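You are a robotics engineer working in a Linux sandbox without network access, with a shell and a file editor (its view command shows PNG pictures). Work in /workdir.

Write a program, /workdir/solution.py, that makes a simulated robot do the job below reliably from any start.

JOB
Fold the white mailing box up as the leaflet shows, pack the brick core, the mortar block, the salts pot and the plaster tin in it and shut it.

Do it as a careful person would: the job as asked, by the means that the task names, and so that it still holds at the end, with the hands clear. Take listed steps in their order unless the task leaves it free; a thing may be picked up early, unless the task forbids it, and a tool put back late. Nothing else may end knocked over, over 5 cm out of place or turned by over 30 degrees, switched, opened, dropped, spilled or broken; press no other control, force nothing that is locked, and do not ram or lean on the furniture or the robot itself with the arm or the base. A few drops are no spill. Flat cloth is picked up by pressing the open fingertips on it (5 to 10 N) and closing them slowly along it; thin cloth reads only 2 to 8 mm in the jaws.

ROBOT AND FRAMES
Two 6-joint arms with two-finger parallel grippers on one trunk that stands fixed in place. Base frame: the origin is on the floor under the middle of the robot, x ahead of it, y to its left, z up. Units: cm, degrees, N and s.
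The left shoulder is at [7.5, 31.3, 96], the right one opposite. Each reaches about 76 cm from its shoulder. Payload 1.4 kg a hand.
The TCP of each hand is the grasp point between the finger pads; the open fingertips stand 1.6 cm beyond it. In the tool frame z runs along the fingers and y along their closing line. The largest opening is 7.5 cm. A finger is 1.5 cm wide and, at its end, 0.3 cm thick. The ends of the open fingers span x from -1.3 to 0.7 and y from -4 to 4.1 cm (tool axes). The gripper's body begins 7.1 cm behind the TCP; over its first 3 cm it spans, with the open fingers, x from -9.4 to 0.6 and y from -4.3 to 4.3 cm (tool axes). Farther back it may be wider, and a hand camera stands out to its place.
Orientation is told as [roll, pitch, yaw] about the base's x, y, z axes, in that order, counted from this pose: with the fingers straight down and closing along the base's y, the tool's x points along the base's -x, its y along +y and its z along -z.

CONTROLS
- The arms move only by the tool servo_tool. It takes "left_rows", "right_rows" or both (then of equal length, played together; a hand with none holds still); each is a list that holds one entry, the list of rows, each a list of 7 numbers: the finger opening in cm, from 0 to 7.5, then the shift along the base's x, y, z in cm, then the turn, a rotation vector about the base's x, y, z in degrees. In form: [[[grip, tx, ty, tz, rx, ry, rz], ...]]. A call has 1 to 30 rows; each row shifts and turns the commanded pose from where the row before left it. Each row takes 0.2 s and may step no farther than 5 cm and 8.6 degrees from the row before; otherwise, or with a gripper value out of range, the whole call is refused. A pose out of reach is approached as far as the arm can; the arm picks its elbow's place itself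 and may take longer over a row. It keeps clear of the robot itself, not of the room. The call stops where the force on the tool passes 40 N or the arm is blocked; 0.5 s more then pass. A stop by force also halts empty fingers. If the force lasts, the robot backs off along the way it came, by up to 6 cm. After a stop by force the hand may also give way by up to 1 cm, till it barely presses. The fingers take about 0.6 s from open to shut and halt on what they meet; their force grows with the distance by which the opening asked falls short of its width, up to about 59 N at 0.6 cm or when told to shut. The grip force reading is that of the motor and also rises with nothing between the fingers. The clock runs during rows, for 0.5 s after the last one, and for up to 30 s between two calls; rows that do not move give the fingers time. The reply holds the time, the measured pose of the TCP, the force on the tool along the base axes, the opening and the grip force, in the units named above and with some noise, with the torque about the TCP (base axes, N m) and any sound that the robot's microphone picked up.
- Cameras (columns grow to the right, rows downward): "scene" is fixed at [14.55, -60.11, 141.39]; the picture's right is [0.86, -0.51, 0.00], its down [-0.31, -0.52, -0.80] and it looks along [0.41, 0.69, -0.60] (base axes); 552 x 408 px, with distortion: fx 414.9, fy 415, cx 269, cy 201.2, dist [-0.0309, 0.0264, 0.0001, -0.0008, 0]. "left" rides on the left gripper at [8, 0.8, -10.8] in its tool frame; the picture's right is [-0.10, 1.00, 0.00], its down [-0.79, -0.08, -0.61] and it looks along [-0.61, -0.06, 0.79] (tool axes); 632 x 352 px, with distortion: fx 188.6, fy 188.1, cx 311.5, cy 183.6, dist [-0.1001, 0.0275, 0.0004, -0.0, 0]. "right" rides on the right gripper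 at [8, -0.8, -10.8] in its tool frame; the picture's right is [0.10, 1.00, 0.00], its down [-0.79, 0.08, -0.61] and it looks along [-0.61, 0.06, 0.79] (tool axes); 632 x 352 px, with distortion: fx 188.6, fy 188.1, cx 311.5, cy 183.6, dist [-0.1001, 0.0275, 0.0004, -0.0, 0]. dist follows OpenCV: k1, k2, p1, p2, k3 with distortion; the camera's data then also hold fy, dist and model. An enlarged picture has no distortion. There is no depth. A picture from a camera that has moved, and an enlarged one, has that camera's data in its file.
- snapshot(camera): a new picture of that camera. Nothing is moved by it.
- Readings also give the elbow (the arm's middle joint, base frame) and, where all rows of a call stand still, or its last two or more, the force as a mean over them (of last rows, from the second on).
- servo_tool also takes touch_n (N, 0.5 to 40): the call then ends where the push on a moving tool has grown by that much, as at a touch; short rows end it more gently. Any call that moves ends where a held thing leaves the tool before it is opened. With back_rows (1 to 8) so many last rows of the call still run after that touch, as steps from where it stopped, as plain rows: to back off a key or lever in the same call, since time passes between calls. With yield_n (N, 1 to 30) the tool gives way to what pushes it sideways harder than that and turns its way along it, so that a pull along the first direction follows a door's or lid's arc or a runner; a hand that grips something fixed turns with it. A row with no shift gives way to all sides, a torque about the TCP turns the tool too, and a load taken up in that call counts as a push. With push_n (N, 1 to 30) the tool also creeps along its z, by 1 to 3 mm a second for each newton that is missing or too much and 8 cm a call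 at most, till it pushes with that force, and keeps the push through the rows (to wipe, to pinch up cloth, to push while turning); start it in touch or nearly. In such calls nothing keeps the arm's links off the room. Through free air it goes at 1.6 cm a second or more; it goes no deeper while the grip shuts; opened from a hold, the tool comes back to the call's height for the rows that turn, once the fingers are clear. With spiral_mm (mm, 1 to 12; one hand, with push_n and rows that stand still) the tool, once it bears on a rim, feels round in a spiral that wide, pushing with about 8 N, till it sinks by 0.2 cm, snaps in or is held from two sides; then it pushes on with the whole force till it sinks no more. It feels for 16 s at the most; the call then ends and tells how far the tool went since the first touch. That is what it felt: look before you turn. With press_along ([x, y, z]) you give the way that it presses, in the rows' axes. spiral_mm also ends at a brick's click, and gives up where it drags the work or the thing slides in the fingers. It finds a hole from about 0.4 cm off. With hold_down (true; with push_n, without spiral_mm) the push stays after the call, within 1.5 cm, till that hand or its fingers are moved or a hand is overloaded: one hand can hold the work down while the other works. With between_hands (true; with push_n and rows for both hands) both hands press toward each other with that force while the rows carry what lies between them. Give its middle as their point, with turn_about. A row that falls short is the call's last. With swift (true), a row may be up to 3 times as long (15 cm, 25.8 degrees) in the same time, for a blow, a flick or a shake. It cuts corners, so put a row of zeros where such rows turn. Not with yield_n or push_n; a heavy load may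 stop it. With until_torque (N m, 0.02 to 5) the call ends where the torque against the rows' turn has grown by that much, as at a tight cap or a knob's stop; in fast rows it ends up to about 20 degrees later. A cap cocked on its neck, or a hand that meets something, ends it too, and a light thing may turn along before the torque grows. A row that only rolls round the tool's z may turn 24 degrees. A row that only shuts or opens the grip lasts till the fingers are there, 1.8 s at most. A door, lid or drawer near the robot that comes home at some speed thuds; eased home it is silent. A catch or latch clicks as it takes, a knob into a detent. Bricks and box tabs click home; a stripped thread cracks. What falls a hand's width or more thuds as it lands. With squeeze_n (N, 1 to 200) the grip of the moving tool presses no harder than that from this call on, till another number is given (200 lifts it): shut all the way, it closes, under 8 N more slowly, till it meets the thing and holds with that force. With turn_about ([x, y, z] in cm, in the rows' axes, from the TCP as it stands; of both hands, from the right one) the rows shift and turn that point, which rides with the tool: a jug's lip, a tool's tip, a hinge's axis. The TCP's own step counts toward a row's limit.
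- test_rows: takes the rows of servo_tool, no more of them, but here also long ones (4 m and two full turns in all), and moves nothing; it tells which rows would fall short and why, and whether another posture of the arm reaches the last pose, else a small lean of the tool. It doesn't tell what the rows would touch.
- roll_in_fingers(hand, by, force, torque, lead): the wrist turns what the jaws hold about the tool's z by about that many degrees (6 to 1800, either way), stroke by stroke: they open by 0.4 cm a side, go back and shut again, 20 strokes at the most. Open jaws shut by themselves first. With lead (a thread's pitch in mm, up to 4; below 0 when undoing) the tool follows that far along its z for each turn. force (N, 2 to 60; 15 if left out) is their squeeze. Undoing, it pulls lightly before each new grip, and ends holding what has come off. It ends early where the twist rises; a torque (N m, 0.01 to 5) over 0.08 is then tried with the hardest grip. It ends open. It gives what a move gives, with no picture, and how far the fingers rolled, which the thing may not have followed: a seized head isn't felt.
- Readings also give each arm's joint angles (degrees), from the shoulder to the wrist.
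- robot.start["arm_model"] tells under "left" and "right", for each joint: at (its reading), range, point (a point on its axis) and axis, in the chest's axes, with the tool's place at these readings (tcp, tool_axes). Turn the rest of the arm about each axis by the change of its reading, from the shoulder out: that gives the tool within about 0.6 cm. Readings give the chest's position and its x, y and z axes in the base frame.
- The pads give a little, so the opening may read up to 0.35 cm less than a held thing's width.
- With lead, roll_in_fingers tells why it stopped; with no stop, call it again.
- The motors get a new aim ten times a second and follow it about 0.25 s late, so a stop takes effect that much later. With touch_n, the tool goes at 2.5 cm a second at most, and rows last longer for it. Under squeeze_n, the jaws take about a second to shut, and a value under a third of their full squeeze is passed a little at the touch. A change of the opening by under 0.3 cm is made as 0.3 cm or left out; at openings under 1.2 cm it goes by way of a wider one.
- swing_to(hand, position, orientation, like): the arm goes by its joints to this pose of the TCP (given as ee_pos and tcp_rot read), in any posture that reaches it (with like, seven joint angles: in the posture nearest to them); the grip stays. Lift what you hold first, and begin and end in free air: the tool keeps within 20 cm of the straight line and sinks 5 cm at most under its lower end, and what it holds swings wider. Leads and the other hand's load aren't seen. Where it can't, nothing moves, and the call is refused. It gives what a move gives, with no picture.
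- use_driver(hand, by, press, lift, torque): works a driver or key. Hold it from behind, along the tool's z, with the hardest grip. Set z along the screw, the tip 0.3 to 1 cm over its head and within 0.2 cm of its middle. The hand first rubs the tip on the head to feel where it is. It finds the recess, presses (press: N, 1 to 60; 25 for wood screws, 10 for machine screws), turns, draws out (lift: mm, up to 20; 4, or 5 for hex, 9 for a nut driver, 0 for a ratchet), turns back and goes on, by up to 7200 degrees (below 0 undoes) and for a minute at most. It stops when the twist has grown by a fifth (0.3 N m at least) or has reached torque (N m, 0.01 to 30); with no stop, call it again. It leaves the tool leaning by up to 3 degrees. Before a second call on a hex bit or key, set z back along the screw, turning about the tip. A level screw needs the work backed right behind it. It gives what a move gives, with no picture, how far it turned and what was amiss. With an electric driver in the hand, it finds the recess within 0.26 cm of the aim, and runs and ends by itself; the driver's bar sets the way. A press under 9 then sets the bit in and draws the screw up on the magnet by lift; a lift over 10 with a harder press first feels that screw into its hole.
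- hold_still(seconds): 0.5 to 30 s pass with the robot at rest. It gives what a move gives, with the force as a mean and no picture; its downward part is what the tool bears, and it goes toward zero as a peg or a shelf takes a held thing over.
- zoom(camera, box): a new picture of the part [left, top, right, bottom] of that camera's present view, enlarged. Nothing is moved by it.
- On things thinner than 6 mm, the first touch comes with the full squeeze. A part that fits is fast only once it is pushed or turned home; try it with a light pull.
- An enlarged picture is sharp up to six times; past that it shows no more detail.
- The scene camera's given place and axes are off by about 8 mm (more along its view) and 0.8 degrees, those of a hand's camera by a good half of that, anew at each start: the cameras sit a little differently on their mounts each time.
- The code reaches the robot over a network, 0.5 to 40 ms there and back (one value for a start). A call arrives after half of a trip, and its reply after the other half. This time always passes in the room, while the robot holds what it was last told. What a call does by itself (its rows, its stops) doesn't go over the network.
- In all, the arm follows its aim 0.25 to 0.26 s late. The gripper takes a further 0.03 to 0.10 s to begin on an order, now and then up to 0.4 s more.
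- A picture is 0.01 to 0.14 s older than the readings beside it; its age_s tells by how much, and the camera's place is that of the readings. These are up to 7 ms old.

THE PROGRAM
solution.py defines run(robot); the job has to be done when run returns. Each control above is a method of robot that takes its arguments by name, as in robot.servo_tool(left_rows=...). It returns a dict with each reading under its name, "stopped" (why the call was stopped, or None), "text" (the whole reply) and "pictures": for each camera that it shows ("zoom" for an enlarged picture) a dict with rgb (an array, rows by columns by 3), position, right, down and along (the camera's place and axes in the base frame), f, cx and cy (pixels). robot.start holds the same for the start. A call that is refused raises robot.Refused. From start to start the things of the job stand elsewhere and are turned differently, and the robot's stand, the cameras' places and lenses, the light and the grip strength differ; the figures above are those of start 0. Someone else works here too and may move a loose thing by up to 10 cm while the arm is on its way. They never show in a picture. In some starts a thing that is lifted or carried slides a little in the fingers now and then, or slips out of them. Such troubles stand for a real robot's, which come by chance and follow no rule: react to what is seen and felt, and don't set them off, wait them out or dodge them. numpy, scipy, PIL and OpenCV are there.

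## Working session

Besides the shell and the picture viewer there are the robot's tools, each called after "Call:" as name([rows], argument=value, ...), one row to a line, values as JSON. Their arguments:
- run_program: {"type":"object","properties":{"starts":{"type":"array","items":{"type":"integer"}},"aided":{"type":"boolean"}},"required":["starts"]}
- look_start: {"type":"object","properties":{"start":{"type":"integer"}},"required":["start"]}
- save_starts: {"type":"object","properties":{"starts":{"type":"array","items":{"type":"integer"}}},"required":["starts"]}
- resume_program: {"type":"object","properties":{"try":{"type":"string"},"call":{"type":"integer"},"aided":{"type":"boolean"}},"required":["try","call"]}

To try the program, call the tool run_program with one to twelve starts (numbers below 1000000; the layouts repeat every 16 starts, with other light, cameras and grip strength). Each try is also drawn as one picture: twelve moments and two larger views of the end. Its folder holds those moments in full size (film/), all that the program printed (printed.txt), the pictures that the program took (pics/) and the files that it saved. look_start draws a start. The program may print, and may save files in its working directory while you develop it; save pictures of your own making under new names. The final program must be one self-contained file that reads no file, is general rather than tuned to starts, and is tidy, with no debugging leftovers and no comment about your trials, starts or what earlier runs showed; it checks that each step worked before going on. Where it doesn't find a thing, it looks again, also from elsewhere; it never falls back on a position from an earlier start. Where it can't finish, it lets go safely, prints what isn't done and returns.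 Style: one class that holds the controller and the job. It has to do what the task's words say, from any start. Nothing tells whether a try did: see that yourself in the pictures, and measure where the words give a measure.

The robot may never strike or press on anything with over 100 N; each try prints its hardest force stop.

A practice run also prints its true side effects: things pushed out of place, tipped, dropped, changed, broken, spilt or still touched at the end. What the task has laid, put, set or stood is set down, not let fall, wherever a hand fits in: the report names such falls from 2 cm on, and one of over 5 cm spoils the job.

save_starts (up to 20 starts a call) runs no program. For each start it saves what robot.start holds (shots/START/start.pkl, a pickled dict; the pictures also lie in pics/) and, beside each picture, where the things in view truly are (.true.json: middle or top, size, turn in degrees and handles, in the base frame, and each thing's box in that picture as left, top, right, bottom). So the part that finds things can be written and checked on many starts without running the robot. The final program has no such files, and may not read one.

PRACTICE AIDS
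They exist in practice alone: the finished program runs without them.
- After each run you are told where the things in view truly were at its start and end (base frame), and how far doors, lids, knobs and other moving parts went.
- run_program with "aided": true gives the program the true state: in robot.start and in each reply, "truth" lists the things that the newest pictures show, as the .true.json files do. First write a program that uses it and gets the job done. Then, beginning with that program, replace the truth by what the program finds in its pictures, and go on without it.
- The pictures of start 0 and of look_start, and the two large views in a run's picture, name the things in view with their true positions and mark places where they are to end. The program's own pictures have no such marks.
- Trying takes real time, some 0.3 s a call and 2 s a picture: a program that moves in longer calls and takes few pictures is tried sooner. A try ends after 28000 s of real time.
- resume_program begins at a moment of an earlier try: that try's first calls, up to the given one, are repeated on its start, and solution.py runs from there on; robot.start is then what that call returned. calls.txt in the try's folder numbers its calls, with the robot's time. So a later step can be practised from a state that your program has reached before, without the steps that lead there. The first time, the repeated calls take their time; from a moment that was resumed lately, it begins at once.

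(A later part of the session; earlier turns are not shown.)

Call:
run_program(starts=[131,147,132,135,136,139,138,133,134,141,128,137], aided=true)

```text
start 131: the program ran to its end; ended at 1448 s after 756 calls; force stops 0; side effects: none; picture: runs/075_start131/film.png
truly, at the start (base frame, cm): white mailing box middle [50.1, 3.3, 74.1], turned -29.0 degrees; brick core middle [59.4, 38.1, 75.4], turned -84.0 degrees; white mailing box inside top [50.2, 3.5, 74.3], turned -29.0 degrees; mortar block middle [35.7, 22.5, 75.4], turned 105.0 degrees; salts pot middle [38.7, -24.9, 75.5], turned -95.0 degrees; plaster tin middle [62.0, -42.4, 75.3], turned -1.0 degrees; white mailing box inner wall middle [42.0, -11.1, 74.1], turned to -0.0 degrees (shut 90.0, open 0.0); white mailing box wall top middle [43.5, -8.4, 74.1], turned to -0.0 degrees (shut 90.0, open 0.0); white mailing box left side middle [38.9, 9.7, 74.1], turned to 0.0 degrees (shut 90.0, open 0.0); white mailing box front wall middle [45.0, -5.7, 74.1], turned to -0.0 degrees (shut 90.0, open 0.0); white mailing box left back ear middle [43.9, 18.6, 74.1], turned to 0.0 degrees (shut 90.0, open 0.0); white mailing box left front ear middle [33.9, 0.8, 74.1], turned to -0.0 degrees (shut 90.0, open 0.0); white mailing box right front ear middle [56.3, -11.9, 74.1], turned to -0.0 degrees (shut 90.0, open 0.0); white mailing box left lid wing middle [50.0, 27.1, 74.1], turned to 0.0 degrees (shut 90.0, open 0.0); white mailing box back wall middle [55.3, 12.4, 74.1], turned to -0.0 degrees (shut 90.0, open 0.0); white mailing box right side middle [61.4, -3.0, 74.1], turned to 0.0 degrees (shut 90.0, open 0.0)
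truly, at the end (base frame, cm): white mailing box middle [51.2, -8.9, 74.1], turned 15.0 degrees; white mailing box left front ear middle [46.1, -17.9, 76.9], turned to 89.6 degrees (shut 90.0, open 0.0); white mailing box left side middle [41.4, -11.5, 76.9], turned to 89.5 degrees (shut 90.0, open 0.0); white mailing box left lid wing middle [41.8, -11.0, 77.4], turned to 91.5 degrees (shut 90.0, open 0.0); white mailing box wall top middle [53.1, -16.1, 79.7], turned to 84.4 degrees (shut 90.0, open 0.0); white mailing box front wall middle [53.2, -16.4, 76.9], turned to 89.5 degrees (shut 90.0, open 0.0); white mailing box inner wall middle [53.0, -15.7, 77.0], turned to 94.8 degrees (shut 90.0, open 0.0); white mailing box lid flap middle [52.9, -15.3, 77.0], turned to 86.4 degrees (shut 90.0, open 0.0); white mailing box lid middle [51.1, -8.3, 79.5], turned to 93.5 degrees (shut 90.0, open 0.0); white mailing box left back ear middle [42.4, -3.7, 76.9], turned to 89.5 degrees (shut 90.0, open 0.0)
truly, parts that move: white mailing box inner wall turns from 90 (shut) to 0 (open) degrees: -0 at the start, -0.2 to 111.7 on the way, 94.8 at the end; white mailing box wall top turns from 90 (shut) to 0 (open) degrees: -0 at the start, -0.1 to 97.4 on the way, 84.4 at the end; white mailing box left side turns from 90 (shut) to 0 (open) degrees: 0 at the start, 0 to 158.2 on the way, 89.5 at the end; white mailing box front wall turns from 90 (shut) to 0 (open) degrees: -0 at the start, -1.9 to 90.5 on the way, 89.5 at the end; white mailing box left back ear turns from 90 (shut) to 0 (open) degrees: 0 at the start, -69.4 to 148.7 on the way, 89.5 at the end; white mailing box left front ear turns from 90 (shut) to 0 (open) degrees: -0 at the start, -69.4 to 148.5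 on the way, 89.6 at the end; white mailing box right front ear turns from 90 (shut) to 0 (open) degrees: -0 at the start, -66.4 to 149 on the way, 89.6 at the end; white mailing box left lid wing turns from 90 (shut) to 0 (open) degrees: 0 at the start, 0 to 153.4 on the way, 91.5 at the end

start 147: the program ran to its end; ended at 1478 s after 796 calls; force stops 0; side effects: none; picture: runs/075_start147/film.png
truly, at the start (base frame, cm): white mailing box middle [50.1, 3.3, 74.1], turned -29.0 degrees; brick core middle [59.4, 38.1, 75.4], turned -84.0 degrees; white mailing box inside top [50.2, 3.5, 74.3], turned -29.0 degrees; mortar block middle [35.7, 22.5, 75.4], turned 105.0 degrees; salts pot middle [38.7, -24.9, 75.5], turned -95.0 degrees; plaster tin middle [62.0, -42.4, 75.3], turned -1.0 degrees; white mailing box inner wall middle [42.0, -11.1, 74.1], turned to -0.0 degrees (shut 90.0, open 0.0); white mailing box wall top middle [43.5, -8.4, 74.1], turned to -0.0 degrees (shut 90.0, open 0.0); white mailing box left front ear middle [33.9, 0.8, 74.1], turned to -0.0 degrees (shut 90.0, open 0.0); white mailing box front wall middle [45.0, -5.7, 74.1], turned to -0.0 degrees (shut 90.0, open 0.0); white mailing box right front ear middle [56.3, -11.9, 74.1], turned to -0.0 degrees (shut 90.0, open 0.0); white mailing box left side middle [38.9, 9.7, 74.1], turned to 0.0 degrees (shut 90.0, open 0.0); white mailing box left lid wing middle [50.0, 27.1, 74.1], turned to 0.0 degrees (shut 90.0, open 0.0); white mailing box left back ear middle [43.9, 18.6, 74.1], turned to 0.0 degrees (shut 90.0, open 0.0); white mailing box right side middle [61.4, -3.0, 74.1], turned to 0.0 degrees (shut 90.0, open 0.0); white mailing box lid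 flap middle [64.8, 29.2, 74.1], turned to 0.0 degrees (shut 90.0, open 0.0)
truly, at the end (base frame, cm): white mailing box middle [54.0, -9.1, 74.1], turned 17.0 degrees
truly, parts that move: white mailing box inner wall turns from 90 (shut) to 0 (open) degrees: -0 at the start, -0 to 110.3 on the way, 92.9 at the end; white mailing box wall top turns from 90 (shut) to 0 (open) degrees: -0 at the start, -0.1 to 97.1 on the way, 86.3 at the end; white mailing box left front ear turns from 90 (shut) to 0 (open) degrees: -0 at the start, -29 to 148.9 on the way, 89.6 at the end; white mailing box front wall turns from 90 (shut) to 0 (open) degrees: -0 at the start, -2.1 to 90.5 on the way, 89.5 at the end; white mailing box right front ear turns from 90 (shut) to 0 (open) degrees: -0 at the start, -76.4 to 148 on the way, 89.6 at the end; white mailing box left side turns from 90 (shut) to 0 (open) degrees: 0 at the start, 0 to 147.1 on the way, 89.8 at the end; white mailing box left lid wing turns from 90 (shut) to 0 (open) degrees: 0 at the start, 0 to 157.7 on the way, 93.5 at the end; white mailing box left back ear turns from 90 (shut) to 0 (open) degrees: 0 at the start, -28.9 to 149.1 on the way, 89.5 at the end

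start 132: the program ran to its end; ended at 1375 s after 762 calls; force stops 0; side effects: none; picture: runs/075_start132/film.png
truly, at the start (base frame, cm): white mailing box middle [38.9, 5.5, 74.1], turned -15.0 degrees; brick core middle [36.5, 40.1, 75.4], turned 109.0 degrees; white mailing box inside top [38.9, 5.7, 74.3], turned -15.0 degrees; mortar block middle [25.4, 44.5, 75.4], turned -167.0 degrees; salts pot middle [56.5, -30.1, 75.5], turned -125.0 degrees; plaster tin middle [38.5, -29.1, 75.3], turned -86.0 degrees; white mailing box left back ear middle [29.0, 18.7, 74.1], turned to 0.0 degrees (shut 90.0, open 0.0); white mailing box left lid wing middle [32.6, 28.5, 74.1], turned to 0.0 degrees (shut 90.0, open 0.0); white mailing box back wall middle [41.5, 15.6, 74.1], turned to -0.0 degrees (shut 90.0, open 0.0); white mailing box lid middle [44.0, 25.2, 74.1], turned to 0.0 degrees (shut 90.0, open 0.0); white mailing box left front ear middle [23.8, -1.2, 74.1], turned to -0.0 degrees (shut 90.0, open 0.0); white mailing box left side middle [26.4, 8.7, 74.1], turned to 0.0 degrees (shut 90.0, open 0.0); white mailing box wall top middle [35.5, -7.6, 74.1], turned to -0.0 degrees (shut 90.0, open 0.0); white mailing box inner wall middle [34.7, -10.5, 74.1], turned to -0.0 degrees (shut 90.0, open 0.0); white mailing box front wall middle [36.3, -4.6, 74.1], turned to -0.0 degrees (shut 90.0, open 0.0); white mailing box lid flap middle [46.4, 34.3, 74.1], turned to 0.0 degrees (shut 90.0, open 0.0)
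truly, at the end (base frame, cm): white mailing box middle [50.5, -9.0, 74.1], turned 13.0 degrees
truly, parts that move: white mailing box left back ear turns from 90 (shut) to 0 (open) degrees: 0 at the start, -64.3 to 148.3 on the way, 89.5 at the end; white mailing box left lid wing turns from 90 (shut) to 0 (open) degrees: 0 at the start, 0 to 154.6 on the way, 91.7 at the end; white mailing box back wall turns from 90 (shut) to 0 (open) degrees: -0 at the start, -3.5 to 90.5 on the way, 87.9 at the end; white mailing box lid turns from 90 (shut) to 0 (open) degrees: 0 at the start, -0.7 to 94.8 on the way, 94.8 at the end; white mailing box left front ear turns from 90 (shut) to 0 (open) degrees: -0 at the start, -66.7 to 148.6 on the way, 89.6 at the end; white mailing box left side turns from 90 (shut) to 0 (open) degrees: 0 at the start, 0 to 157.3 on the way, 90.7 at the end; white mailing box wall top turns from 90 (shut) to 0 (open) degrees: -0 at the start, -0.2 to 98.5 on the way, 89.8 at the end; white mailing box inner wall turns from 90 (shut) to 0 (open) degrees: -0 at the start, -0 to 111.1 on the way, 89.5 at the end

start 135: the program ran to its end; ended at 1435 s after 777 calls; force stops 0; side effects: none; picture: runs/075_start135/film.png
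truly, at the start (base frame, cm): white mailing box middle [39.1, 1.2, 74.1], turned -4.0 degrees; brick core middle [49.7, 40.2, 75.4], turned -180.0 degrees; white mailing box inside top [39.1, 1.4, 74.3], turned -4.0 degrees; mortar block middle [50.3, 50.4, 75.4], turned 10.0 degrees; salts pot middle [42.3, -36.2, 75.5], turned -155.0 degrees; plaster tin middle [35.8, -25.7, 75.3], turned 140.0 degrees; white mailing box lid middle [40.5, 21.5, 74.1], turned to 0.0 degrees (shut 90.0, open 0.0); white mailing box back wall middle [39.8, 11.6, 74.1], turned to -0.0 degrees (shut 90.0, open 0.0); white mailing box left lid wing middle [28.8, 22.6, 74.1], turned to 0.0 degrees (shut 90.0, open 0.0); white mailing box left back ear middle [26.9, 12.3, 74.1], turned to 0.0 degrees (shut 90.0, open 0.0); white mailing box left front ear middle [25.5, -8.1, 74.1], turned to -0.0 degrees (shut 90.0, open 0.0); white mailing box lid flap middle [41.2, 30.9, 74.1], turned to 0.0 degrees (shut 90.0, open 0.0); white mailing box left side middle [26.2, 2.1, 74.1], turned to 0.0 degrees (shut 90.0, open 0.0); white mailing box right lid wing middle [52.3, 21.0, 74.1], turned to 0.0 degrees (shut 90.0, open 0.0); white mailing box front wall middle [38.3, -9.2, 74.1], turned to -0.0 degrees (shut 90.0, open 0.0); white mailing box wall top middle [38.1, -12.3, 74.1], turned to -0.0 degrees (shut 90.0, open 0.0)
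truly, at the end (base frame, cm): white mailing box middle [52.8, -7.9, 74.1], turned 19.0 degrees; white mailing box left front ear middle [48.4, -17.2, 76.9], turned to 89.6 degrees (shut 90.0, open 0.0); white mailing box left side middle [43.2, -11.2, 76.9], turned to 89.8 degrees (shut 90.0, open 0.0); white mailing box left lid wing middle [43.6, -10.6, 77.2], turned to 92.2 degrees (shut 90.0, open 0.0); white mailing box wall top middle [55.2, -14.9, 79.7], turned to 89.0 degrees (shut 90.0, open 0.0); white mailing box front wall middle [55.3, -15.2, 76.9], turned to 89.5 degrees (shut 90.0, open 0.0); white mailing box inner wall middle [55.1, -14.5, 77.0], turned to 90.3 degrees (shut 90.0, open 0.0); white mailing box lid flap middle [55.0, -14.1, 76.7], turned to 85.0 degrees (shut 90.0, open 0.0)
truly, parts that move: white mailing box lid turns from 90 (shut) to 0 (open) degrees: 0 at the start, -1.2 to 94.8 on the way, 94.8 at the end; white mailing box back wall turns from 90 (shut) to 0 (open) degrees: -0 at the start, -1.7 to 90.5 on the way, 87.9 at the end; white mailing box left lid wing turns from 90 (shut) to 0 (open) degrees: 0 at the start, 0 to 154.4 on the way, 92.2 at the end; white mailing box left back ear turns from 90 (shut) to 0 (open) degrees: 0 at the start, -52.5 to 148.7 on the way, 89.5 at the end; white mailing box left front ear turns from 90 (shut) to 0 (open) degrees: -0 at the start, -52.5 to 149 on the way, 89.6 at the end; white mailing box lid flap turns from 90 (shut) to 0 (open) degrees: 0 at the start, -17.2 to 115.5 on the way, 85 at the end; white mailing box left side turns from 90 (shut) to 0 (open) degrees: 0 at the start, 0 to 153 on the way, 89.8 at the end; white mailing box right lid wing turns from 90 (shut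) to 0 (open) degrees: 0 at the start, 0 to 158 on the way, 94.2 at the end

start 136: the program ran to its end; ended at 1556 s after 828 calls; force stops 1, the hardest at 40 N; side effects: none; picture: runs/075_start136/film.png
truly, at the start (base frame, cm): white mailing box middle [34.5, -4.3, 74.1], turned -4.0 degrees; brick core middle [30.4, 44.7, 75.4], turned -50.0 degrees; white mailing box inside top [34.6, -4.1, 74.3], turned -4.0 degrees; mortar block middle [28.7, 33.0, 75.4], turned -94.0 degrees; salts pot middle [45.8, -27.7, 75.5], turned -62.0 degrees; plaster tin middle [36.7, -35.8, 75.3], turned -37.0 degrees; white mailing box left side middle [21.7, -3.3, 74.1], turned to 0.0 degrees (shut 90.0, open 0.0); white mailing box left front ear middle [20.9, -13.6, 74.1], turned to -0.0 degrees (shut 90.0, open 0.0); white mailing box left back ear middle [22.5, 6.9, 74.1], turned to 0.0 degrees (shut 90.0, open 0.0); white mailing box front wall middle [33.8, -14.7, 74.1], turned to -0.0 degrees (shut 90.0, open 0.0); white mailing box left lid wing middle [24.4, 17.2, 74.1], turned to 0.0 degrees (shut 90.0, open 0.0); white mailing box wall top middle [33.5, -17.8, 74.1], turned to -0.0 degrees (shut 90.0, open 0.0); white mailing box back wall middle [35.3, 6.1, 74.1], turned to -0.0 degrees (shut 90.0, open 0.0); white mailing box lid middle [36.1, 16.0, 74.1], turned to 0.0 degrees (shut 90.0, open 0.0); white mailing box inner wall middle [33.3, -20.8, 74.1], turned to -0.0 degrees (shut 90.0, open 0.0); white mailing box lid flap middle [36.8, 25.4, 74.1], turned to 0.0 degrees (shut 90.0, open 0.0)
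truly, at the end (base frame, cm): white mailing box middle [48.6, -10.9, 74.1], turned 11.0 degrees
truly, parts that move: white mailing box left side turns from 90 (shut) to 0 (open) degrees: 0 at the start, 0 to 156.7 on the way, 90 at the end; white mailing box left front ear turns from 90 (shut) to 0 (open) degrees: -0 at the start, -63.1 to 148.6 on the way, 89.6 at the end; white mailing box left back ear turns from 90 (shut) to 0 (open) degrees: 0 at the start, -64.9 to 148.5 on the way, 89.5 at the end; white mailing box front wall turns from 90 (shut) to 0 (open) degrees: -0 at the start, -1.1 to 90.5 on the way, 89.5 at the end; white mailing box left lid wing turns from 90 (shut) to 0 (open) degrees: 0 at the start, 0 to 154.5 on the way, 91.8 at the end; white mailing box wall top turns from 90 (shut) to 0 (open) degrees: -0 at the start, -0 to 98.6 on the way, 89.8 at the end; white mailing box back wall turns from 90 (shut) to 0 (open) degrees: -0 at the start, -2.8 to 90.5 on the way, 87.9 at the end; white mailing box lid turns from 90 (shut) to 0 (open) degrees: 0 at the start, -0.6 to 94.8 on the way, 94.8 at the end

start 139: the program ran to its end; ended at 1274 s after 716 calls; force stops 0; side effects: none; picture: runs/075_start139/film.png
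truly, at the start (base frame, cm): white mailing box middle [44.8, 5.5, 74.1], turned -24.0 degrees; brick core middle [54.5, 42.9, 75.4], turned 170.0 degrees; white mailing box inside top [44.8, 5.7, 74.3], turned -24.0 degrees; mortar block middle [47.2, 49.0, 75.4], turned 3.0 degrees; salts pot middle [45.1, -22.5, 75.5], turned 48.0 degrees; plaster tin middle [33.0, -27.1, 75.3], turned -119.0 degrees; white mailing box left front ear middle [28.8, 1.3, 74.1], turned to -0.0 degrees (shut 90.0, open 0.0); white mailing box inner wall middle [38.1, -9.7, 74.1], turned to -0.0 degrees (shut 90.0, open 0.0); white mailing box wall top middle [39.3, -6.9, 74.1], turned to -0.0 degrees (shut 90.0, open 0.0); white mailing box front wall middle [40.6, -4.0, 74.1], turned to -0.0 degrees (shut 90.0, open 0.0); white mailing box left side middle [32.9, 10.7, 74.1], turned to 0.0 degrees (shut 90.0, open 0.0); white mailing box left back ear middle [37.1, 20.1, 74.1], turned to 0.0 degrees (shut 90.0, open 0.0); white mailing box left lid wing middle [42.3, 29.2, 74.1], turned to 0.0 degrees (shut 90.0, open 0.0); white mailing box back wall middle [49.0, 15.0, 74.1], turned to -0.0 degrees (shut 90.0, open 0.0); white mailing box right front ear middle [52.4, -9.1, 74.1], turned to -0.0 degrees (shut 90.0, open 0.0); white mailing box lid middle [52.9, 24.1, 74.1], turned to 0.0 degrees (shut 90.0, open 0.0)
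truly, at the end (base frame, cm): white mailing box middle [52.1, -5.3, 74.1], turned 19.0 degrees; white mailing box left side middle [42.5, -8.6, 76.9], turned to 90.2 degrees (shut 90.0, open 0.0); white mailing box wall top middle [54.5, -12.3, 79.7], turned to 89.7 degrees (shut 90.0, open 0.0); white mailing box front wall middle [54.6, -12.6, 76.9], turned to 89.5 degrees (shut 90.0, open 0.0); white mailing box inner wall middle [54.3, -11.9, 76.9], turned to 89.6 degrees (shut 90.0, open 0.0); white mailing box lid flap middle [54.2, -11.5, 76.7], turned to 85.0 degrees (shut 90.0, open 0.0)
truly, parts that move: white mailing box left front ear turns from 90 (shut) to 0 (open) degrees: -0 at the start, -62.6 to 147.9 on the way, 89.6 at the end; white mailing box inner wall turns from 90 (shut) to 0 (open) degrees: -0 at the start, -0 to 111 on the way, 89.6 at the end; white mailing box wall top turns from 90 (shut) to 0 (open) degrees: -0 at the start, -0.2 to 97.7 on the way, 89.7 at the end; white mailing box front wall turns from 90 (shut) to 0 (open) degrees: -0 at the start, -2.5 to 90.5 on the way, 89.5 at the end; white mailing box left side turns from 90 (shut) to 0 (open) degrees: 0 at the start, 0 to 156 on the way, 90.2 at the end; white mailing box left back ear turns from 90 (shut) to 0 (open) degrees: 0 at the start, -62.5 to 149.7 on the way, 89.5 at the end; white mailing box left lid wing turns from 90 (shut) to 0 (open) degrees: 0 at the start, 0 to 157.3 on the way, 93.7 at the end; white mailing box back wall turns from 90 (shut) to 0 (open) degrees: -0 at the start, -2.2 to 90.5 on the way, 87.9 at the end

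start 138: the program ran to its end; ended at 1861 s after 1138 calls; force stops 0; side effects: lab box lid is still touched; picture: runs/075_start138/film.png
truly, at the start (base frame, cm): white mailing box middle [47.0, 10.7, 74.1], turned 148.0 degrees; brick core middle [31.4, 35.0, 75.4], turned -139.0 degrees; white mailing box inside top [47.0, 10.5, 74.3], turned 148.0 degrees; mortar block middle [43.9, 46.7, 75.4], turned -43.0 degrees; salts pot middle [47.5, -22.6, 75.5], turned -111.0 degrees; plaster tin middle [31.1, -33.2, 75.3], turned 142.0 degrees; white mailing box right side middle [36.1, 17.5, 74.1], turned to 0.0 degrees (shut 90.0, open 0.0); white mailing box lid flap middle [31.3, -14.6, 74.1], turned to -0.0 degrees (shut 90.0, open 0.0); white mailing box lid middle [36.3, -6.6, 74.1], turned to 0.0 degrees (shut 90.0, open 0.0); white mailing box right front ear middle [41.5, 26.2, 74.1], turned to -0.0 degrees (shut 90.0, open 0.0); white mailing box right lid wing middle [26.1, -0.6, 74.1], turned to 0.0 degrees (shut 90.0, open 0.0); white mailing box right back ear middle [30.7, 8.8, 74.1], turned to 0.0 degrees (shut 90.0, open 0.0); white mailing box left lid wing middle [46.1, -13.1, 74.1], turned to 0.0 degrees (shut 90.0, open 0.0); white mailing box back wall middle [41.5, 1.8, 74.1], turned to -0.0 degrees (shut 90.0, open 0.0); white mailing box front wall middle [52.6, 19.5, 74.1], turned to -0.0 degrees (shut 90.0, open 0.0); white mailing box left back ear middle [52.6, -4.9, 74.1], turned to 0.0 degrees (shut 90.0, open 0.0)
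truly, at the end (base frame, cm): white mailing box middle [58.4, -11.6, 74.1], turned 10.0 degrees; brick core middle [55.5, -13.4, 75.7], turned -101.0 degrees; white mailing box inside top [58.4, -11.5, 74.3], turned 10.0 degrees; mortar block middle [52.1, -9.1, 75.7], turned -129.0 degrees; salts pot middle [59.9, -8.1, 75.8], turned -21.0 degrees; plaster tin middle [64.3, -13.0, 75.6], turned 97.0 degrees; white mailing box lid middle [57.5, -6.2, 85.2], turned to 55.7 degrees (shut 90.0, open 0.0); white mailing box left lid wing middle [48.3, -9.7, 84.2], turned to 91.6 degrees (shut 90.0, open 0.0); white mailing box wall top middle [59.7, -18.9, 79.7], turned to 90.2 degrees (shut 90.0, open 0.0); white mailing box lid flap middle [58.3, -11.0, 93.2], turned to -14.9 degrees (shut 90.0, open 0.0); white mailing box left back ear middle [50.1, -5.6, 76.8], turned to 89.0 degrees (shut 90.0, open 0.0); white mailing box front wall middle [59.7, -19.2, 76.9], turned to 89.5 degrees (shut 90.0, open 0.0); white mailing box inner wall middle [59.6, -18.5, 76.9], turned to 89.0 degrees (shut 90.0, open 0.0); white mailing box back wall middle [57.0, -3.1, 76.7], turned to 69.3 degrees (shut 90.0, open 0.0); white mailing box left side middle [48.5, -13.3, 76.9], turned to 91.4 degrees (shut 90.0, open 0.0); white mailing box right lid wing middle [67.4, -6.5, 84.2], turned to 90.1 degrees (shut 90.0, open 0.0)
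truly, parts that move: white mailing box right side turns from 90 (shut) to 0 (open) degrees: 0 at the start, 0 to 153.3 on the way, 91.4 at the end; white mailing box lid flap turns from 90 (shut) to 0 (open) degrees: -0 at the start, -66.1 to 113.1 on the way, -14.9 at the end; white mailing box lid turns from 90 (shut) to 0 (open) degrees: 0 at the start, -0.3 to 93.7 on the way, 55.7 at the end; white mailing box right front ear turns from 90 (shut) to 0 (open) degrees: -0 at the start, -53.7 to 149.1 on the way, 89.6 at the end; white mailing box right lid wing turns from 90 (shut) to 0 (open) degrees: 0 at the start, 0 to 158.7 on the way, 90.1 at the end; white mailing box right back ear turns from 90 (shut) to 0 (open) degrees: 0 at the start, -53.6 to 148.6 on the way, 89.6 at the end; white mailing box left lid wing turns from 90 (shut) to 0 (open) degrees: 0 at the start, 0 to 156.7 on the way, 91.6 at the end; white mailing box back wall turns from 90 (shut) to 0 (open) degrees: -0 at the start, -2.5 to 90.5 on the way, 69.3 at the end

start 133: the program ran to its end; ended at 1350 s after 720 calls; force stops 0; side effects: mortar block was let fall 2 cm into its place; picture: runs/075_start133/film.png
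truly, at the start (base frame, cm): white mailing box middle [52.8, 8.8, 74.1], turned 19.0 degrees; brick core middle [49.1, 48.3, 75.4], turned 93.0 degrees; white mailing box inside top [52.8, 9.0, 74.3], turned 19.0 degrees; mortar block middle [69.9, 46.1, 75.4], turned 148.0 degrees; salts pot middle [68.3, -27.4, 75.5], turned -77.0 degrees; plaster tin middle [52.6, -27.5, 75.3], turned 103.0 degrees; white mailing box left lid wing middle [34.9, 24.5, 74.1], turned to 0.0 degrees (shut 90.0, open 0.0); white mailing box left back ear middle [37.3, 14.3, 74.1], turned to 0.0 degrees (shut 90.0, open 0.0); white mailing box lid middle [46.1, 28.0, 74.1], turned to 0.0 degrees (shut 90.0, open 0.0); white mailing box back wall middle [49.4, 18.7, 74.1], turned to -0.0 degrees (shut 90.0, open 0.0); white mailing box lid flap middle [43.0, 37.0, 74.1], turned to 0.0 degrees (shut 90.0, open 0.0); white mailing box left side middle [40.6, 4.6, 74.1], turned to 0.0 degrees (shut 90.0, open 0.0); white mailing box left front ear middle [44.0, -5.1, 74.1], turned to -0.0 degrees (shut 90.0, open 0.0); white mailing box right lid wing middle [57.2, 32.2, 74.1], turned to 0.0 degrees (shut 90.0, open 0.0); white mailing box right back ear middle [61.6, 22.8, 74.1], turned to 0.0 degrees (shut 90.0, open 0.0); white mailing box front wall middle [56.2, -1.0, 74.1], turned to -0.0 degrees (shut 90.0, open 0.0)
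truly, at the end (base frame, cm): white mailing box middle [54.3, -7.3, 74.1], turned 26.0 degrees; white mailing box left side middle [45.2, -11.7, 76.9], turned to 90.6 degrees (shut 90.0, open 0.0); white mailing box left lid wing middle [45.4, -11.1, 77.2], turned to 90.6 degrees (shut 90.0, open 0.0); white mailing box wall top middle [57.5, -13.9, 79.6], turned to 90.6 degrees (shut 90.0, open 0.0)
truly, parts that move: white mailing box left lid wing turns from 90 (shut) to 0 (open) degrees: 0 at the start, 0 to 157.3 on the way, 90.6 at the end; white mailing box left back ear turns from 90 (shut) to 0 (open) degrees: 0 at the start, -72.9 to 149.1 on the way, 89.5 at the end; white mailing box lid turns from 90 (shut) to 0 (open) degrees: 0 at the start, -0.7 to 94.8 on the way, 94.8 at the end; white mailing box back wall turns from 90 (shut) to 0 (open) degrees: -0 at the start, -4.3 to 90.5 on the way, 87.9 at the end; white mailing box lid flap turns from 90 (shut) to 0 (open) degrees: 0 at the start, -13.7 to 115.9 on the way, 85 at the end; white mailing box left side turns from 90 (shut) to 0 (open) degrees: 0 at the start, 0 to 159.3 on the way, 90.6 at the end; white mailing box left front ear turns from 90 (shut) to 0 (open) degrees: -0 at the start, -72.9 to 148.5 on the way, 89.6 at the end; white mailing box right lid wing turns from 90 (shut) to 0 (open) degrees: 0 at the start, 0 to 154.1 on the way, 91.8 at the end

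start 134: the program ran to its end; ended at 1294 s after 681 calls; force stops 0; side effects: none; picture: runs/075_start134/film.png
truly, at the start (base frame, cm): white mailing box middle [51.1, 3.8, 74.1], turned 26.0 degrees; brick core middle [31.9, 38.5, 75.4], turned -84.0 degrees; white mailing box inside top [51.0, 3.9, 74.3], turned 26.0 degrees; mortar block middle [52.0, 43.0, 75.4], turned 3.0 degrees; salts pot middle [41.3, -32.2, 75.5], turned 2.0 degrees; plaster tin middle [66.3, -30.6, 75.3], turned -144.0 degrees; white mailing box left lid wing middle [31.4, 17.1, 74.1], turned to 0.0 degrees (shut 90.0, open 0.0); white mailing box left side middle [39.5, -2.0, 74.1], turned to 0.0 degrees (shut 90.0, open 0.0); white mailing box left front ear middle [44.1, -11.2, 74.1], turned to -0.0 degrees (shut 90.0, open 0.0); white mailing box lid middle [42.1, 22.0, 74.1], turned to 0.0 degrees (shut 90.0, open 0.0); white mailing box lid flap middle [37.9, 30.5, 74.1], turned to 0.0 degrees (shut 90.0, open 0.0); white mailing box left back ear middle [35.0, 7.2, 74.1], turned to 0.0 degrees (shut 90.0, open 0.0); white mailing box back wall middle [46.5, 13.1, 74.1], turned to -0.0 degrees (shut 90.0, open 0.0); white mailing box right lid wing middle [52.5, 27.5, 74.1], turned to 0.0 degrees (shut 90.0, open 0.0); white mailing box front wall middle [55.7, -5.6, 74.1], turned to -0.0 degrees (shut 90.0, open 0.0); white mailing box wall top middle [57.1, -8.4, 74.1], turned to -0.0 degrees (shut 90.0, open 0.0)
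truly, at the end (base frame, cm): white mailing box middle [52.3, -11.9, 74.1], turned 13.0 degrees
truly, parts that move: white mailing box left lid wing turns from 90 (shut) to 0 (open) degrees: 0 at the start, 0 to 158.3 on the way, 93.7 at the end; white mailing box left side turns from 90 (shut) to 0 (open) degrees: 0 at the start, 0 to 159 on the way, 89.7 at the end; white mailing box left front ear turns from 90 (shut) to 0 (open) degrees: -0 at the start, -72 to 148.5 on the way, 89.6 at the end; white mailing box lid turns from 90 (shut) to 0 (open) degrees: 0 at the start, -1.5 to 94.8 on the way, 94.8 at the end; white mailing box lid flap turns from 90 (shut) to 0 (open) degrees: 0 at the start, -19.7 to 115.6 on the way, 85 at the end; white mailing box left back ear turns from 90 (shut) to 0 (open) degrees: 0 at the start, -72 to 148.6 on the way, 89.5 at the end; white mailing box back wall turns from 90 (shut) to 0 (open) degrees: -0 at the start, -2.3 to 90.5 on the way, 87.9 at the end; white mailing box right lid wing turns from 90 (shut) to 0 (open) degrees: 0 at the start, 0 to 157.2 on the way, 93.4 at the end

start 141: the program ran to its end; ended at 1448 s after 774 calls; force stops 0; side effects: none; picture: runs/075_start141/film.png
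truly, at the start (base frame, cm): white mailing box middle [39.9, 9.0, 74.1], turned -14.0 degrees; brick core middle [25.4, 35.9, 75.4], turned -158.0 degrees; white mailing box inside top [40.0, 9.2, 74.3], turned -14.0 degrees; mortar block middle [45.1, 43.5, 75.4], turned -88.0 degrees; salts pot middle [50.9, -18.4, 75.5], turned -113.0 degrees; plaster tin middle [32.3, -19.5, 75.3], turned 115.0 degrees; white mailing box left front ear middle [24.9, 2.3, 74.2], turned to 0.0 degrees (shut 90.0, open 0.0); white mailing box inner wall middle [35.8, -7.0, 74.2], turned to -0.0 degrees (shut 90.0, open 0.0); white mailing box wall top middle [36.6, -4.1, 74.2], turned to -0.0 degrees (shut 90.0, open 0.0); white mailing box front wall middle [37.3, -1.1, 74.2], turned to 0.0 degrees (shut 90.0, open 0.0); white mailing box left lid wing middle [33.6, 31.9, 74.1], turned to 0.0 degrees (shut 90.0, open 0.0); white mailing box left back ear middle [30.0, 22.1, 74.1], turned to 0.0 degrees (shut 90.0, open 0.0); white mailing box left side middle [27.4, 12.2, 74.1], turned to 0.0 degrees (shut 90.0, open 0.0); white mailing box lid middle [45.0, 28.7, 74.1], turned to 0.0 degrees (shut 90.0, open 0.0); white mailing box back wall middle [42.5, 19.1, 74.1], turned to -0.0 degrees (shut 90.0, open 0.0); white mailing box right front ear middle [49.9, -4.1, 74.1], turned to -0.0 degrees (shut 90.0, open 0.0)
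truly, at the end (base frame, cm): white mailing box middle [50.3, -4.2, 74.1], turned 15.0 degrees; white mailing box left side middle [40.6, -6.9, 76.9], turned to 90.1 degrees (shut 90.0, open 0.0); white mailing box left lid wing middle [41.0, -6.3, 77.2], turned to 93.3 degrees (shut 90.0, open 0.0); white mailing box wall top middle [52.3, -11.3, 79.7], turned to 88.8 degrees (shut 90.0, open 0.0); white mailing box front wall middle [52.4, -11.6, 76.9], turned to 89.5 degrees (shut 90.0, open 0.0); white mailing box inner wall middle [52.2, -11.0, 77.0], turned to 90.5 degrees (shut 90.0, open 0.0); white mailing box lid flap middle [52.1, -10.5, 76.7], turned to 85.0 degrees (shut 90.0, open 0.0)
truly, parts that move: white mailing box left front ear turns from 90 (shut) to 0 (open) degrees: 0 at the start, -47.8 to 148.6 on the way, 89.6 at the end; white mailing box inner wall turns from 90 (shut) to 0 (open) degrees: -0 at the start, -0.3 to 110.8 on the way, 90.5 at the end; white mailing box wall top turns from 90 (shut) to 0 (open) degrees: -0 at the start, -0.2 to 97.1 on the way, 88.8 at the end; white mailing box front wall turns from 90 (shut) to 0 (open) degrees: 0 at the start, -2.2 to 90.5 on the way, 89.5 at the end; white mailing box left lid wing turns from 90 (shut) to 0 (open) degrees: 0 at the start, 0 to 157.9 on the way, 93.3 at the end; white mailing box left back ear turns from 90 (shut) to 0 (open) degrees: 0 at the start, -47.7 to 148.9 on the way, 89.5 at the end; white mailing box left side turns from 90 (shut) to 0 (open) degrees: 0 at the start, 0 to 151.8 on the way, 90.1 at the end; white mailing box lid turns from 90 (shut) to 0 (open) degrees: 0 at the start, -0.9 to 94.8 on the way, 94.8 at the end

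start 128: the program ran to its end; ended at 1304 s after 684 calls; force stops 0; side effects: none; picture: runs/075_start128/film.png
truly, at the start (base frame, cm): white mailing box middle [47.0, 8.0, 74.1], turned 15.0 degrees; brick core middle [72.1, 39.1, 75.4], turned 20.0 degrees; white mailing box inside top [46.9, 8.2, 74.3], turned 15.0 degrees; mortar block middle [63.8, 52.3, 75.4], turned -166.0 degrees; salts pot middle [64.5, -23.9, 75.5], turned 43.0 degrees; plaster tin middle [45.7, -28.1, 75.3], turned 17.0 degrees; white mailing box left front ear middle [37.2, -5.2, 74.1], turned to -0.0 degrees (shut 90.0, open 0.0); white mailing box left side middle [34.5, 4.7, 74.1], turned to 0.0 degrees (shut 90.0, open 0.0); white mailing box wall top middle [50.5, -5.0, 74.1], turned to -0.0 degrees (shut 90.0, open 0.0); white mailing box inner wall middle [51.3, -7.9, 74.1], turned to -0.0 degrees (shut 90.0, open 0.0); white mailing box front wall middle [49.7, -2.0, 74.1], turned to -0.0 degrees (shut 90.0, open 0.0); white mailing box lid flap middle [39.2, 36.8, 74.1], turned to 0.0 degrees (shut 90.0, open 0.0); white mailing box left back ear middle [31.8, 14.6, 74.1], turned to 0.0 degrees (shut 90.0, open 0.0); white mailing box left lid wing middle [30.2, 24.9, 74.1], turned to 0.0 degrees (shut 90.0, open 0.0); white mailing box lid middle [41.7, 27.7, 74.1], turned to 0.0 degrees (shut 90.0, open 0.0); white mailing box back wall middle [44.2, 18.1, 74.1], turned to -0.0 degrees (shut 90.0, open 0.0)
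truly, at the end (base frame, cm): white mailing box middle [50.0, -9.8, 74.1], turned 14.0 degrees
truly, parts that move: white mailing box left front ear turns from 90 (shut) to 0 (open) degrees: -0 at the start, -75.5 to 148.7 on the way, 89.6 at the end; white mailing box left side turns from 90 (shut) to 0 (open) degrees: 0 at the start, 0 to 160 on the way, 90 at the end; white mailing box wall top turns from 90 (shut) to 0 (open) degrees: -0 at the start, -0.2 to 97.3 on the way, 88.1 at the end; white mailing box inner wall turns from 90 (shut) to 0 (open) degrees: -0 at the start, -0 to 111.3 on the way, 91.1 at the end; white mailing box front wall turns from 90 (shut) to 0 (open) degrees: -0 at the start, -2.2 to 90.5 on the way, 89.5 at the end; white mailing box lid flap turns from 90 (shut) to 0 (open) degrees: 0 at the start, -17.3 to 111.6 on the way, 85 at the end; white mailing box left back ear turns from 90 (shut) to 0 (open) degrees: 0 at the start, -75.4 to 148.7 on the way, 89.5 at the end; white mailing box left lid wing turns from 90 (shut) to 0 (open) degrees: 0 at the start, 0 to 155 on the way, 92.5 at the end

start 137: the program ran to its end; ended at 1450 s after 810 calls; force stops 0; side effects: none; picture: runs/075_start137/film.png
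truly, at the start (base frame, cm): white mailing box middle [34.8, -6.1, 74.1], turned 35.0 degrees; brick core middle [30.9, 33.1, 75.4], turned 28.0 degrees; white mailing box inside top [34.7, -6.0, 74.3], turned 35.0 degrees; mortar block middle [54.2, 32.6, 75.4], turned -105.0 degrees; salts pot middle [44.9, -38.0, 75.5], turned 83.0 degrees; plaster tin middle [28.2, -36.4, 75.3], turned 119.0 degrees; white mailing box left front ear middle [30.1, -21.9, 74.1], turned to -0.0 degrees (shut 90.0, open 0.0); white mailing box front wall middle [40.7, -14.7, 74.1], turned to -0.0 degrees (shut 90.0, open 0.0); white mailing box back wall middle [28.8, 2.4, 74.1], turned to -0.0 degrees (shut 90.0, open 0.0); white mailing box wall top middle [42.5, -17.2, 74.1], turned to -0.0 degrees (shut 90.0, open 0.0); white mailing box right back ear middle [39.5, 9.7, 74.1], turned to 0.0 degrees (shut 90.0, open 0.0); white mailing box right lid wing middle [32.6, 17.6, 74.1], turned to 0.0 degrees (shut 90.0, open 0.0); white mailing box lid middle [23.2, 10.5, 74.1], turned to -0.0 degrees (shut 90.0, open 0.0); white mailing box inner wall middle [44.2, -19.7, 74.1], turned to -0.0 degrees (shut 90.0, open 0.0); white mailing box left side middle [24.2, -13.5, 74.1], turned to 0.0 degrees (shut 90.0, open 0.0); white mailing box right side middle [45.4, 1.3, 74.1], turned to -0.0 degrees (shut 90.0, open 0.0)
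truly, at the end (base frame, cm): white mailing box middle [47.4, -10.9, 74.1], turned 11.0 degrees; white mailing box left front ear middle [41.7, -19.5, 76.9], turned to 89.6 degrees (shut 90.0, open 0.0); white mailing box left side middle [37.4, -12.8, 76.9], turned to 89.8 degrees (shut 90.0, open 0.0); white mailing box wall top middle [48.8, -18.1, 79.7], turned to 83.0 degrees (shut 90.0, open 0.0); white mailing box left lid wing middle [37.9, -12.2, 77.2], turned to 93.6 degrees (shut 90.0, open 0.0); white mailing box front wall middle [48.8, -18.4, 76.9], turned to 89.5 degrees (shut 90.0, open 0.0); white mailing box inner wall middle [48.7, -17.7, 77.0], turned to 96.2 degrees (shut 90.0, open 0.0); white mailing box lid flap middle [48.6, -17.3, 76.7], turned to 85.0 degrees (shut 90.0, open 0.0); white mailing box lid middle [47.2, -10.2, 79.3], turned to 94.8 degrees (shut 90.0, open 0.0); white mailing box left back ear middle [38.9, -5.0, 76.9], turned to 89.5 degrees (shut 90.0, open 0.0)
truly, parts that move: white mailing box left front ear turns from 90 (shut) to 0 (open) degrees: -0 at the start, -70.2 to 148.9 on the way, 89.6 at the end; white mailing box front wall turns from 90 (shut) to 0 (open) degrees: -0 at the start, -1.7 to 90.5 on the way, 89.5 at the end; white mailing box back wall turns from 90 (shut) to 0 (open) degrees: -0 at the start, -3.3 to 90.5 on the way, 87.9 at the end; white mailing box wall top turns from 90 (shut) to 0 (open) degrees: -0 at the start, -0.2 to 98.1 on the way, 83 at the end; white mailing box right back ear turns from 90 (shut) to 0 (open) degrees: 0 at the start, -73.4 to 149 on the way, 89.5 at the end; white mailing box right lid wing turns from 90 (shut) to 0 (open) degrees: 0 at the start, 0 to 156.5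 on the way, 93.1 at the end; white mailing box lid turns from 90 (shut) to 0 (open) degrees: -0 at the start, -2.3 to 94.8 on the way, 94.8 at the end; white mailing box inner wall turns from 90 (shut) to 0 (open) degrees: -0 at the start, -0 to 110.8 on the way, 96.2 at the end
```

```bash
cd /workdir; for r in runs/075_start*; do echo "${r: -3} $(grep LEFT $r/log.txt | cut -c1-200)"; done; echo; for r in runs/075_start*; do echo "${r: -3}: $(grep "AGAIN" $r/log.txt | awk '{printf "%s/%s%s ", $3,$4,($5~/AGAIN/?"":$5)}')"; grep "setback\|stopped\|clear_away\|snagged" $r/log.txt | cut -c1-140 | head -8; done
```

```text
128 LEFT 0 back=88 front=90 inner=91 be-=90 fe-=90 w-=92 s-=90 lid=95 flap=85 be+=90 fe+=90 w+=93 s+=90 top=88 at=50.0,-9.8,14/0
131 LEFT 0 back=88 front=90 inner=95 be-=90 fe-=90 w-=92 s-=90 lid=94 flap=86 be+=90 fe+=90 w+=94 s+=90 top=84 at=51.2,-8.9,15/0
132 LEFT 0 back=88 front=90 inner=90 be-=90 fe-=90 w-=92 s-=91 lid=95 flap=85 be+=90 fe+=90 w+=93 s+=90 top=90 at=50.5,-9.0,13/0
133 LEFT 0 back=88 front=90 inner=89 be-=90 fe-=90 w-=91 s-=91 lid=95 flap=85 be+=90 fe+=90 w+=92 s+=90 top=91 at=54.3,-7.3,26/0
134 LEFT 0 back=88 front=90 inner=89 be-=90 fe-=90 w-=94 s-=90 lid=95 flap=85 be+=90 fe+=90 w+=93 s+=90 top=90 at=52.3,-11.9,13/0
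135 LEFT 0 back=88 front=90 inner=90 be-=90 fe-=90 w-=92 s-=90 lid=95 flap=85 be+=90 fe+=90 w+=94 s+=91 top=89 at=52.8,-7.9,19/0
136 LEFT 0 back=88 front=90 inner=90 be-=90 fe-=90 w-=92 s-=90 lid=95 flap=85 be+=90 fe+=90 w+=93 s+=91 top=90 at=48.6,-10.9,11/0
137 LEFT 0 back=88 front=90 inner=96 be-=90 fe-=90 w-=94 s-=90 lid=95 flap=85 be+=90 fe+=90 w+=93 s+=90 top=83 at=47.4,-10.9,11/0
138 LEFT 1 back=69 front=90 inner=89 be-=89 fe-=90 w-=92 s-=91 lid=56 flap=-15 be+=90 fe+=90 w+=93 s+=91 top=90 at=58.4,-11.6,10/0
139 LEFT 0 back=88 front=90 inner=90 be-=90 fe-=90 w-=94 s-=90 lid=95 flap=85 be+=90 fe+=90 w+=94 s+=91 top=90 at=52.1,-5.3,19/0
141 LEFT 0 back=88 front=90 inner=90 be-=90 fe-=90 w-=93 s-=90 lid=95 flap=85 be+=90 fe+=90 w+=94 s+=90 top=89 at=50.3,-4.2,15/0
147 LEFT 0 back=88 front=90 inner=93 be-=90 fe-=90 w-=94 s-=90 lid=95 flap=85 be+=90 fe+=90 w+=94 s+=90 top=86 at=54.0,-9.1,17/0

128: raise_side/side- 
131: raise_side/side- raise_side/side+ fold_ear/backear+ fold_wing/wing+ 
 c247 setback a sample is in the way
== 7 clear_away mortar block call 255 t=492 cpu=116
132: raise_side/side+ pack/saltspot 
 c644 setback the salts pot isn't in the fingers as it should be
133: 
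134: raise_side/side- 
 c32 setback the hands can't get there
135: raise_side/side- raise_side/side+ raise_side/side+ 
   ## c195 stopped stopped in row 3 (right hand): the arm was blocked (hand on something outside); the commanded pose is now the measured on
 c200 setback stopped in row 3 (right hand): the arm was blocked (hand on something outside); the commanded pose is now the measured one
136: raise_side/side- raise_side/side- raise_side/side- raise_front/front 
   ## c460 stopped stopped in row 7 (left hand): the force on the tool passed its limit at 40 N (the readings are from after the stop); the 
 c465 setback stopped in row 7 (left hand): the force on the tool passed its limit at 40 N (the readings are from after the stop); the comma
137: roll_front/inner 
   ## c441 stopped stopped in row 1 (right hand): the held thing left the tool; the commanded pose is now the measured one
 c443 setback the card didn't move as it should
138: raise_side/side- fold_ear/backear- shut/lid shut/lid shut/lid shut/lid shut/lid shut/lid shut/lid shut/lid 
 c324 setback the arm would meet the other arm
 c748 setback the card didn't move as it should
 c829 setback the card didn't move as it should
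   ## c1130 stopped stopped in row 1 (left hand): the arm was blocked (hand on something outside); the commanded pose is now the measured on
 c1135 setback stopped in row 1 (left hand): the arm was blocked (hand on something outside); the commanded pose is now the measured one
139: raise_side/side- 
141: roll_front/inner 
 c439 setback the card didn't move as it should
147: raise_side/side- fold_ear/backear+ fold_ear/frontear- pack/plastertin 
 c233 setback a sample is in the way
== 6 clear_away mortar block call 236 t=434 cpu=112
 c308 setback the arm would meet the other arm
 c696 setback the plaster tin isn't there
```

```bash
cd /workdir; awk '/^== .*raise_back/{p=1} p' runs/075_start138/log.txt | grep -v "^   \." | cut -c1-200 | head -120
```

```text
== 11 raise_back back call 475 t=867 cpu=165
 c475 plan 0.9 r{u:0.41 v:-10 heading:58 flip:0.24}
 c499 seen 174-8 all 641-65 back=28 lid=-0 flap=-1 
== 12 fold_wing wing+ call 499 t=904 cpu=169
 c499 plan 1.2 l{u:14 v:24 heading:-98 flip:-0.32} r{u:-2.4 v:-3.1 heading:130 lean:-8.8 effort:0.99}
 c523 seen 16-2 all 576-79 w+=94 
== 13 fold_wing wing- call 523 t=958 cpu=181
 c523 plan 18.0 l{u:-14 v:24 heading:-64 flip:0.13} r{u:-5.3 v:-1 heading:67 lean:-0.34 effort:1}
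 c523 else 1.9 l{u:-14 v:24 heading:-84 flip:0.8} r{u:-2.2 v:-2.3 heading:126 lean:-12 effort:0.97} SLIDE{x:5 y:-8.6 turn:-16}
 c523 plan 0.1 r{u:-0.64 v:-10 heading:77 flip:1}
 c540 seen 544-112 all 544-112 
 c540 then 1.2 l{u:-14 v:24 heading:-85 flip:0.99} r{u:-1.6 v:-2.1 heading:108 lean:-8.9 effort:0.99}
 c564 seen 38-9 all 425-78 w-=95 
== 14 fold_flap flap call 564 t=1056 cpu=254
 c564 plan 0.4 l{u:0.36 v:30 heading:-57 flip:-0.14} r{u:-0.42 v:-10 heading:77 flip:0.89}
 c591 seen 20-0 all 679-65 flap=69 
== 15 pack brick core call 591 t=1114 cpu=268
 c591 plan 0.9 l{heading:-53 lean:-35 turn:47 u:-0.31 v:0.11}
 c594 sample brick core left 0.82 31.6,34.9,14 true 31.4,35.0,-139
 c609 seen 358-34 all 358-34 
== 16 pack mortar block call 609 t=1150 cpu=276
 c609 plan 1.8 l{heading:45 lean:-18 turn:-71 u:0.45 v:0.21}
 c611 sample mortar block left 0.84 44.0,46.8,47 true 43.9,46.7,-43
 c626 seen 408-47 all 408-47 
== 17 pack salts pot call 626 t=1180 cpu=284
 c626 plan 0.6 r{heading:-80 lean:-21 turn:135 u:-0.11 v:-0.0041}
 c629 sample salts pot right 0.79 47.5,-22.6,11 true 47.5,-22.6,-111
 c643 seen 622-55 all 622-55 
== 18 pack plaster tin call 643 t=1211 cpu=290
 c643 plan 1.7 r{heading:49 lean:-30 turn:-45 u:0.11 v:0.21}
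 c645 sample plaster tin right 0.8 31.0,-33.3,49 true 31.1,-33.2,142
 c660 seen 602-48 all 602-48 
== 19 shut lid call 660 t=1239 cpu=295
 c660 plan 3.6 l{place:-0.67 slant:7.9 flip:0.36 lean:39} r{place:0.63 aim:57 slant:-19 flip:-0.82}
 c727 seen 75-26 all 449-44 lid=66 flap=86 w+=95 WRONG flap=86/4 WRONG lid=66/79 
== 20 shut lid AGAIN2 call 727 t=1325 cpu=306
 c727 plan 1.2 l{place:-1.3 slant:6.2 flip:0.81 lean:55} r{place:0.11 aim:57 slant:-21 flip:-0.55}
 c732 POOR FIT 199-168
 c748 setback the card didn't move as it should
 c751 POOR FIT 237-172
 c751 seen 2-28 all 237-172 lid=79 flap=126 w+=95 WRONG flap=126/4 WRONG lid=79/56 
 c756 seen 88-7 all 480-42 lid=55 flap=81 w+=95 WRONG flap=81/4 
== 21 shut lid AGAIN3 call 756 t=1365 cpu=321
 c756 plan 1.7 l{place:-0.62 slant:18 flip:1 lean:42} r{place:-1.9 aim:62 slant:-15 flip:-0.71}
 c808 seen 69-14 all 509-32 lid=64 flap=86 w+=95 WRONG flap=86/-2 WRONG lid=64/78 
== 22 shut lid AGAIN4 call 808 t=1439 cpu=331
 c808 plan 1.7 l{place:-1.2 slant:15 flip:0.46 lean:49} r{place:1.3 aim:64 slant:-23 flip:-0.04}
 c813 POOR FIT 221-164
 c829 setback the card didn't move as it should
 c832 seen 5-14 all 216-127 lid=86 flap=138 w+=95 WRONG flap=138/-0 WRONG lid=86/57 
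 c837 seen 49-16 all 507-74 lid=56 flap=86 w+=93 WRONG flap=86/-0 
== 23 shut lid AGAIN5 call 837 t=1480 cpu=347
 c837 plan 2.1 l{place:-1.6 slant:23 flip:0.97 lean:47} r{place:0.5 aim:55 slant:-21 flip:-1}
 c892 seen 51-9 all 358-28 lid=58 flap=86 w+=94 WRONG flap=86/-10 
== 24 shut lid AGAIN6 call 892 t=1555 cpu=358
 c892 plan 2.2 l{place:0.53 slant:29 flip:0.061 lean:50} r{place:-0.46 aim:59 slant:-18 flip:-0.71}
 c946 seen 62-22 all 320-37 lid=58 flap=86 w+=93 WRONG flap=86/-11 
== 25 shut lid AGAIN7 call 946 t=1627 cpu=369
 c946 plan 2.2 l{place:-3.4 slant:21 flip:0.8 lean:44} r{place:-0.37 aim:58 slant:-17 flip:-0.11}
 c1003 seen 76-8 all 427-44 lid=58 flap=86 w+=94 WRONG flap=86/-11 
== 26 shut lid AGAIN8 call 1003 t=1700 cpu=379
 c1003 plan 2.6 l{place:-0.91 slant:29 flip:0.19 lean:44} r{place:1.9 aim:55 slant:-25 flip:-0.051}
 c1071 seen 37-9 all 283-20 lid=57 flap=86 w+=94 WRONG flap=86/-11 
== 27 shut lid AGAIN9 call 1071 t=1782 cpu=390
 c1071 plan 2.4 l{place:-1.9 slant:28 flip:0.059 lean:40} r{place:0.29 aim:63 slant:-22 flip:-0.75}
   ## c1130 stopped stopped in row 1 (left hand): the arm was blocked (hand on something outside); the commanded pose is now the measured one
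 c1135 setback stopped in row 1 (left hand): the arm was blocked (hand on something outside); the commanded pose is now the measured one
 c1138 seen 59-18 all 379-45 lid=56 flap=86 w+=94 WRONG flap=86/-15 
STOPPED BY HARNESS
== 28 end call 1138 t=1861 cpu=402
LEFT 1 back=69 front=90 inner=89 be-=89 fe-=90 w-=92 s-=91 lid=56 flap=-15 be+=90 fe+=90 w+=93 s+=91 top=90 at=58.4,-11.6,10/0
```

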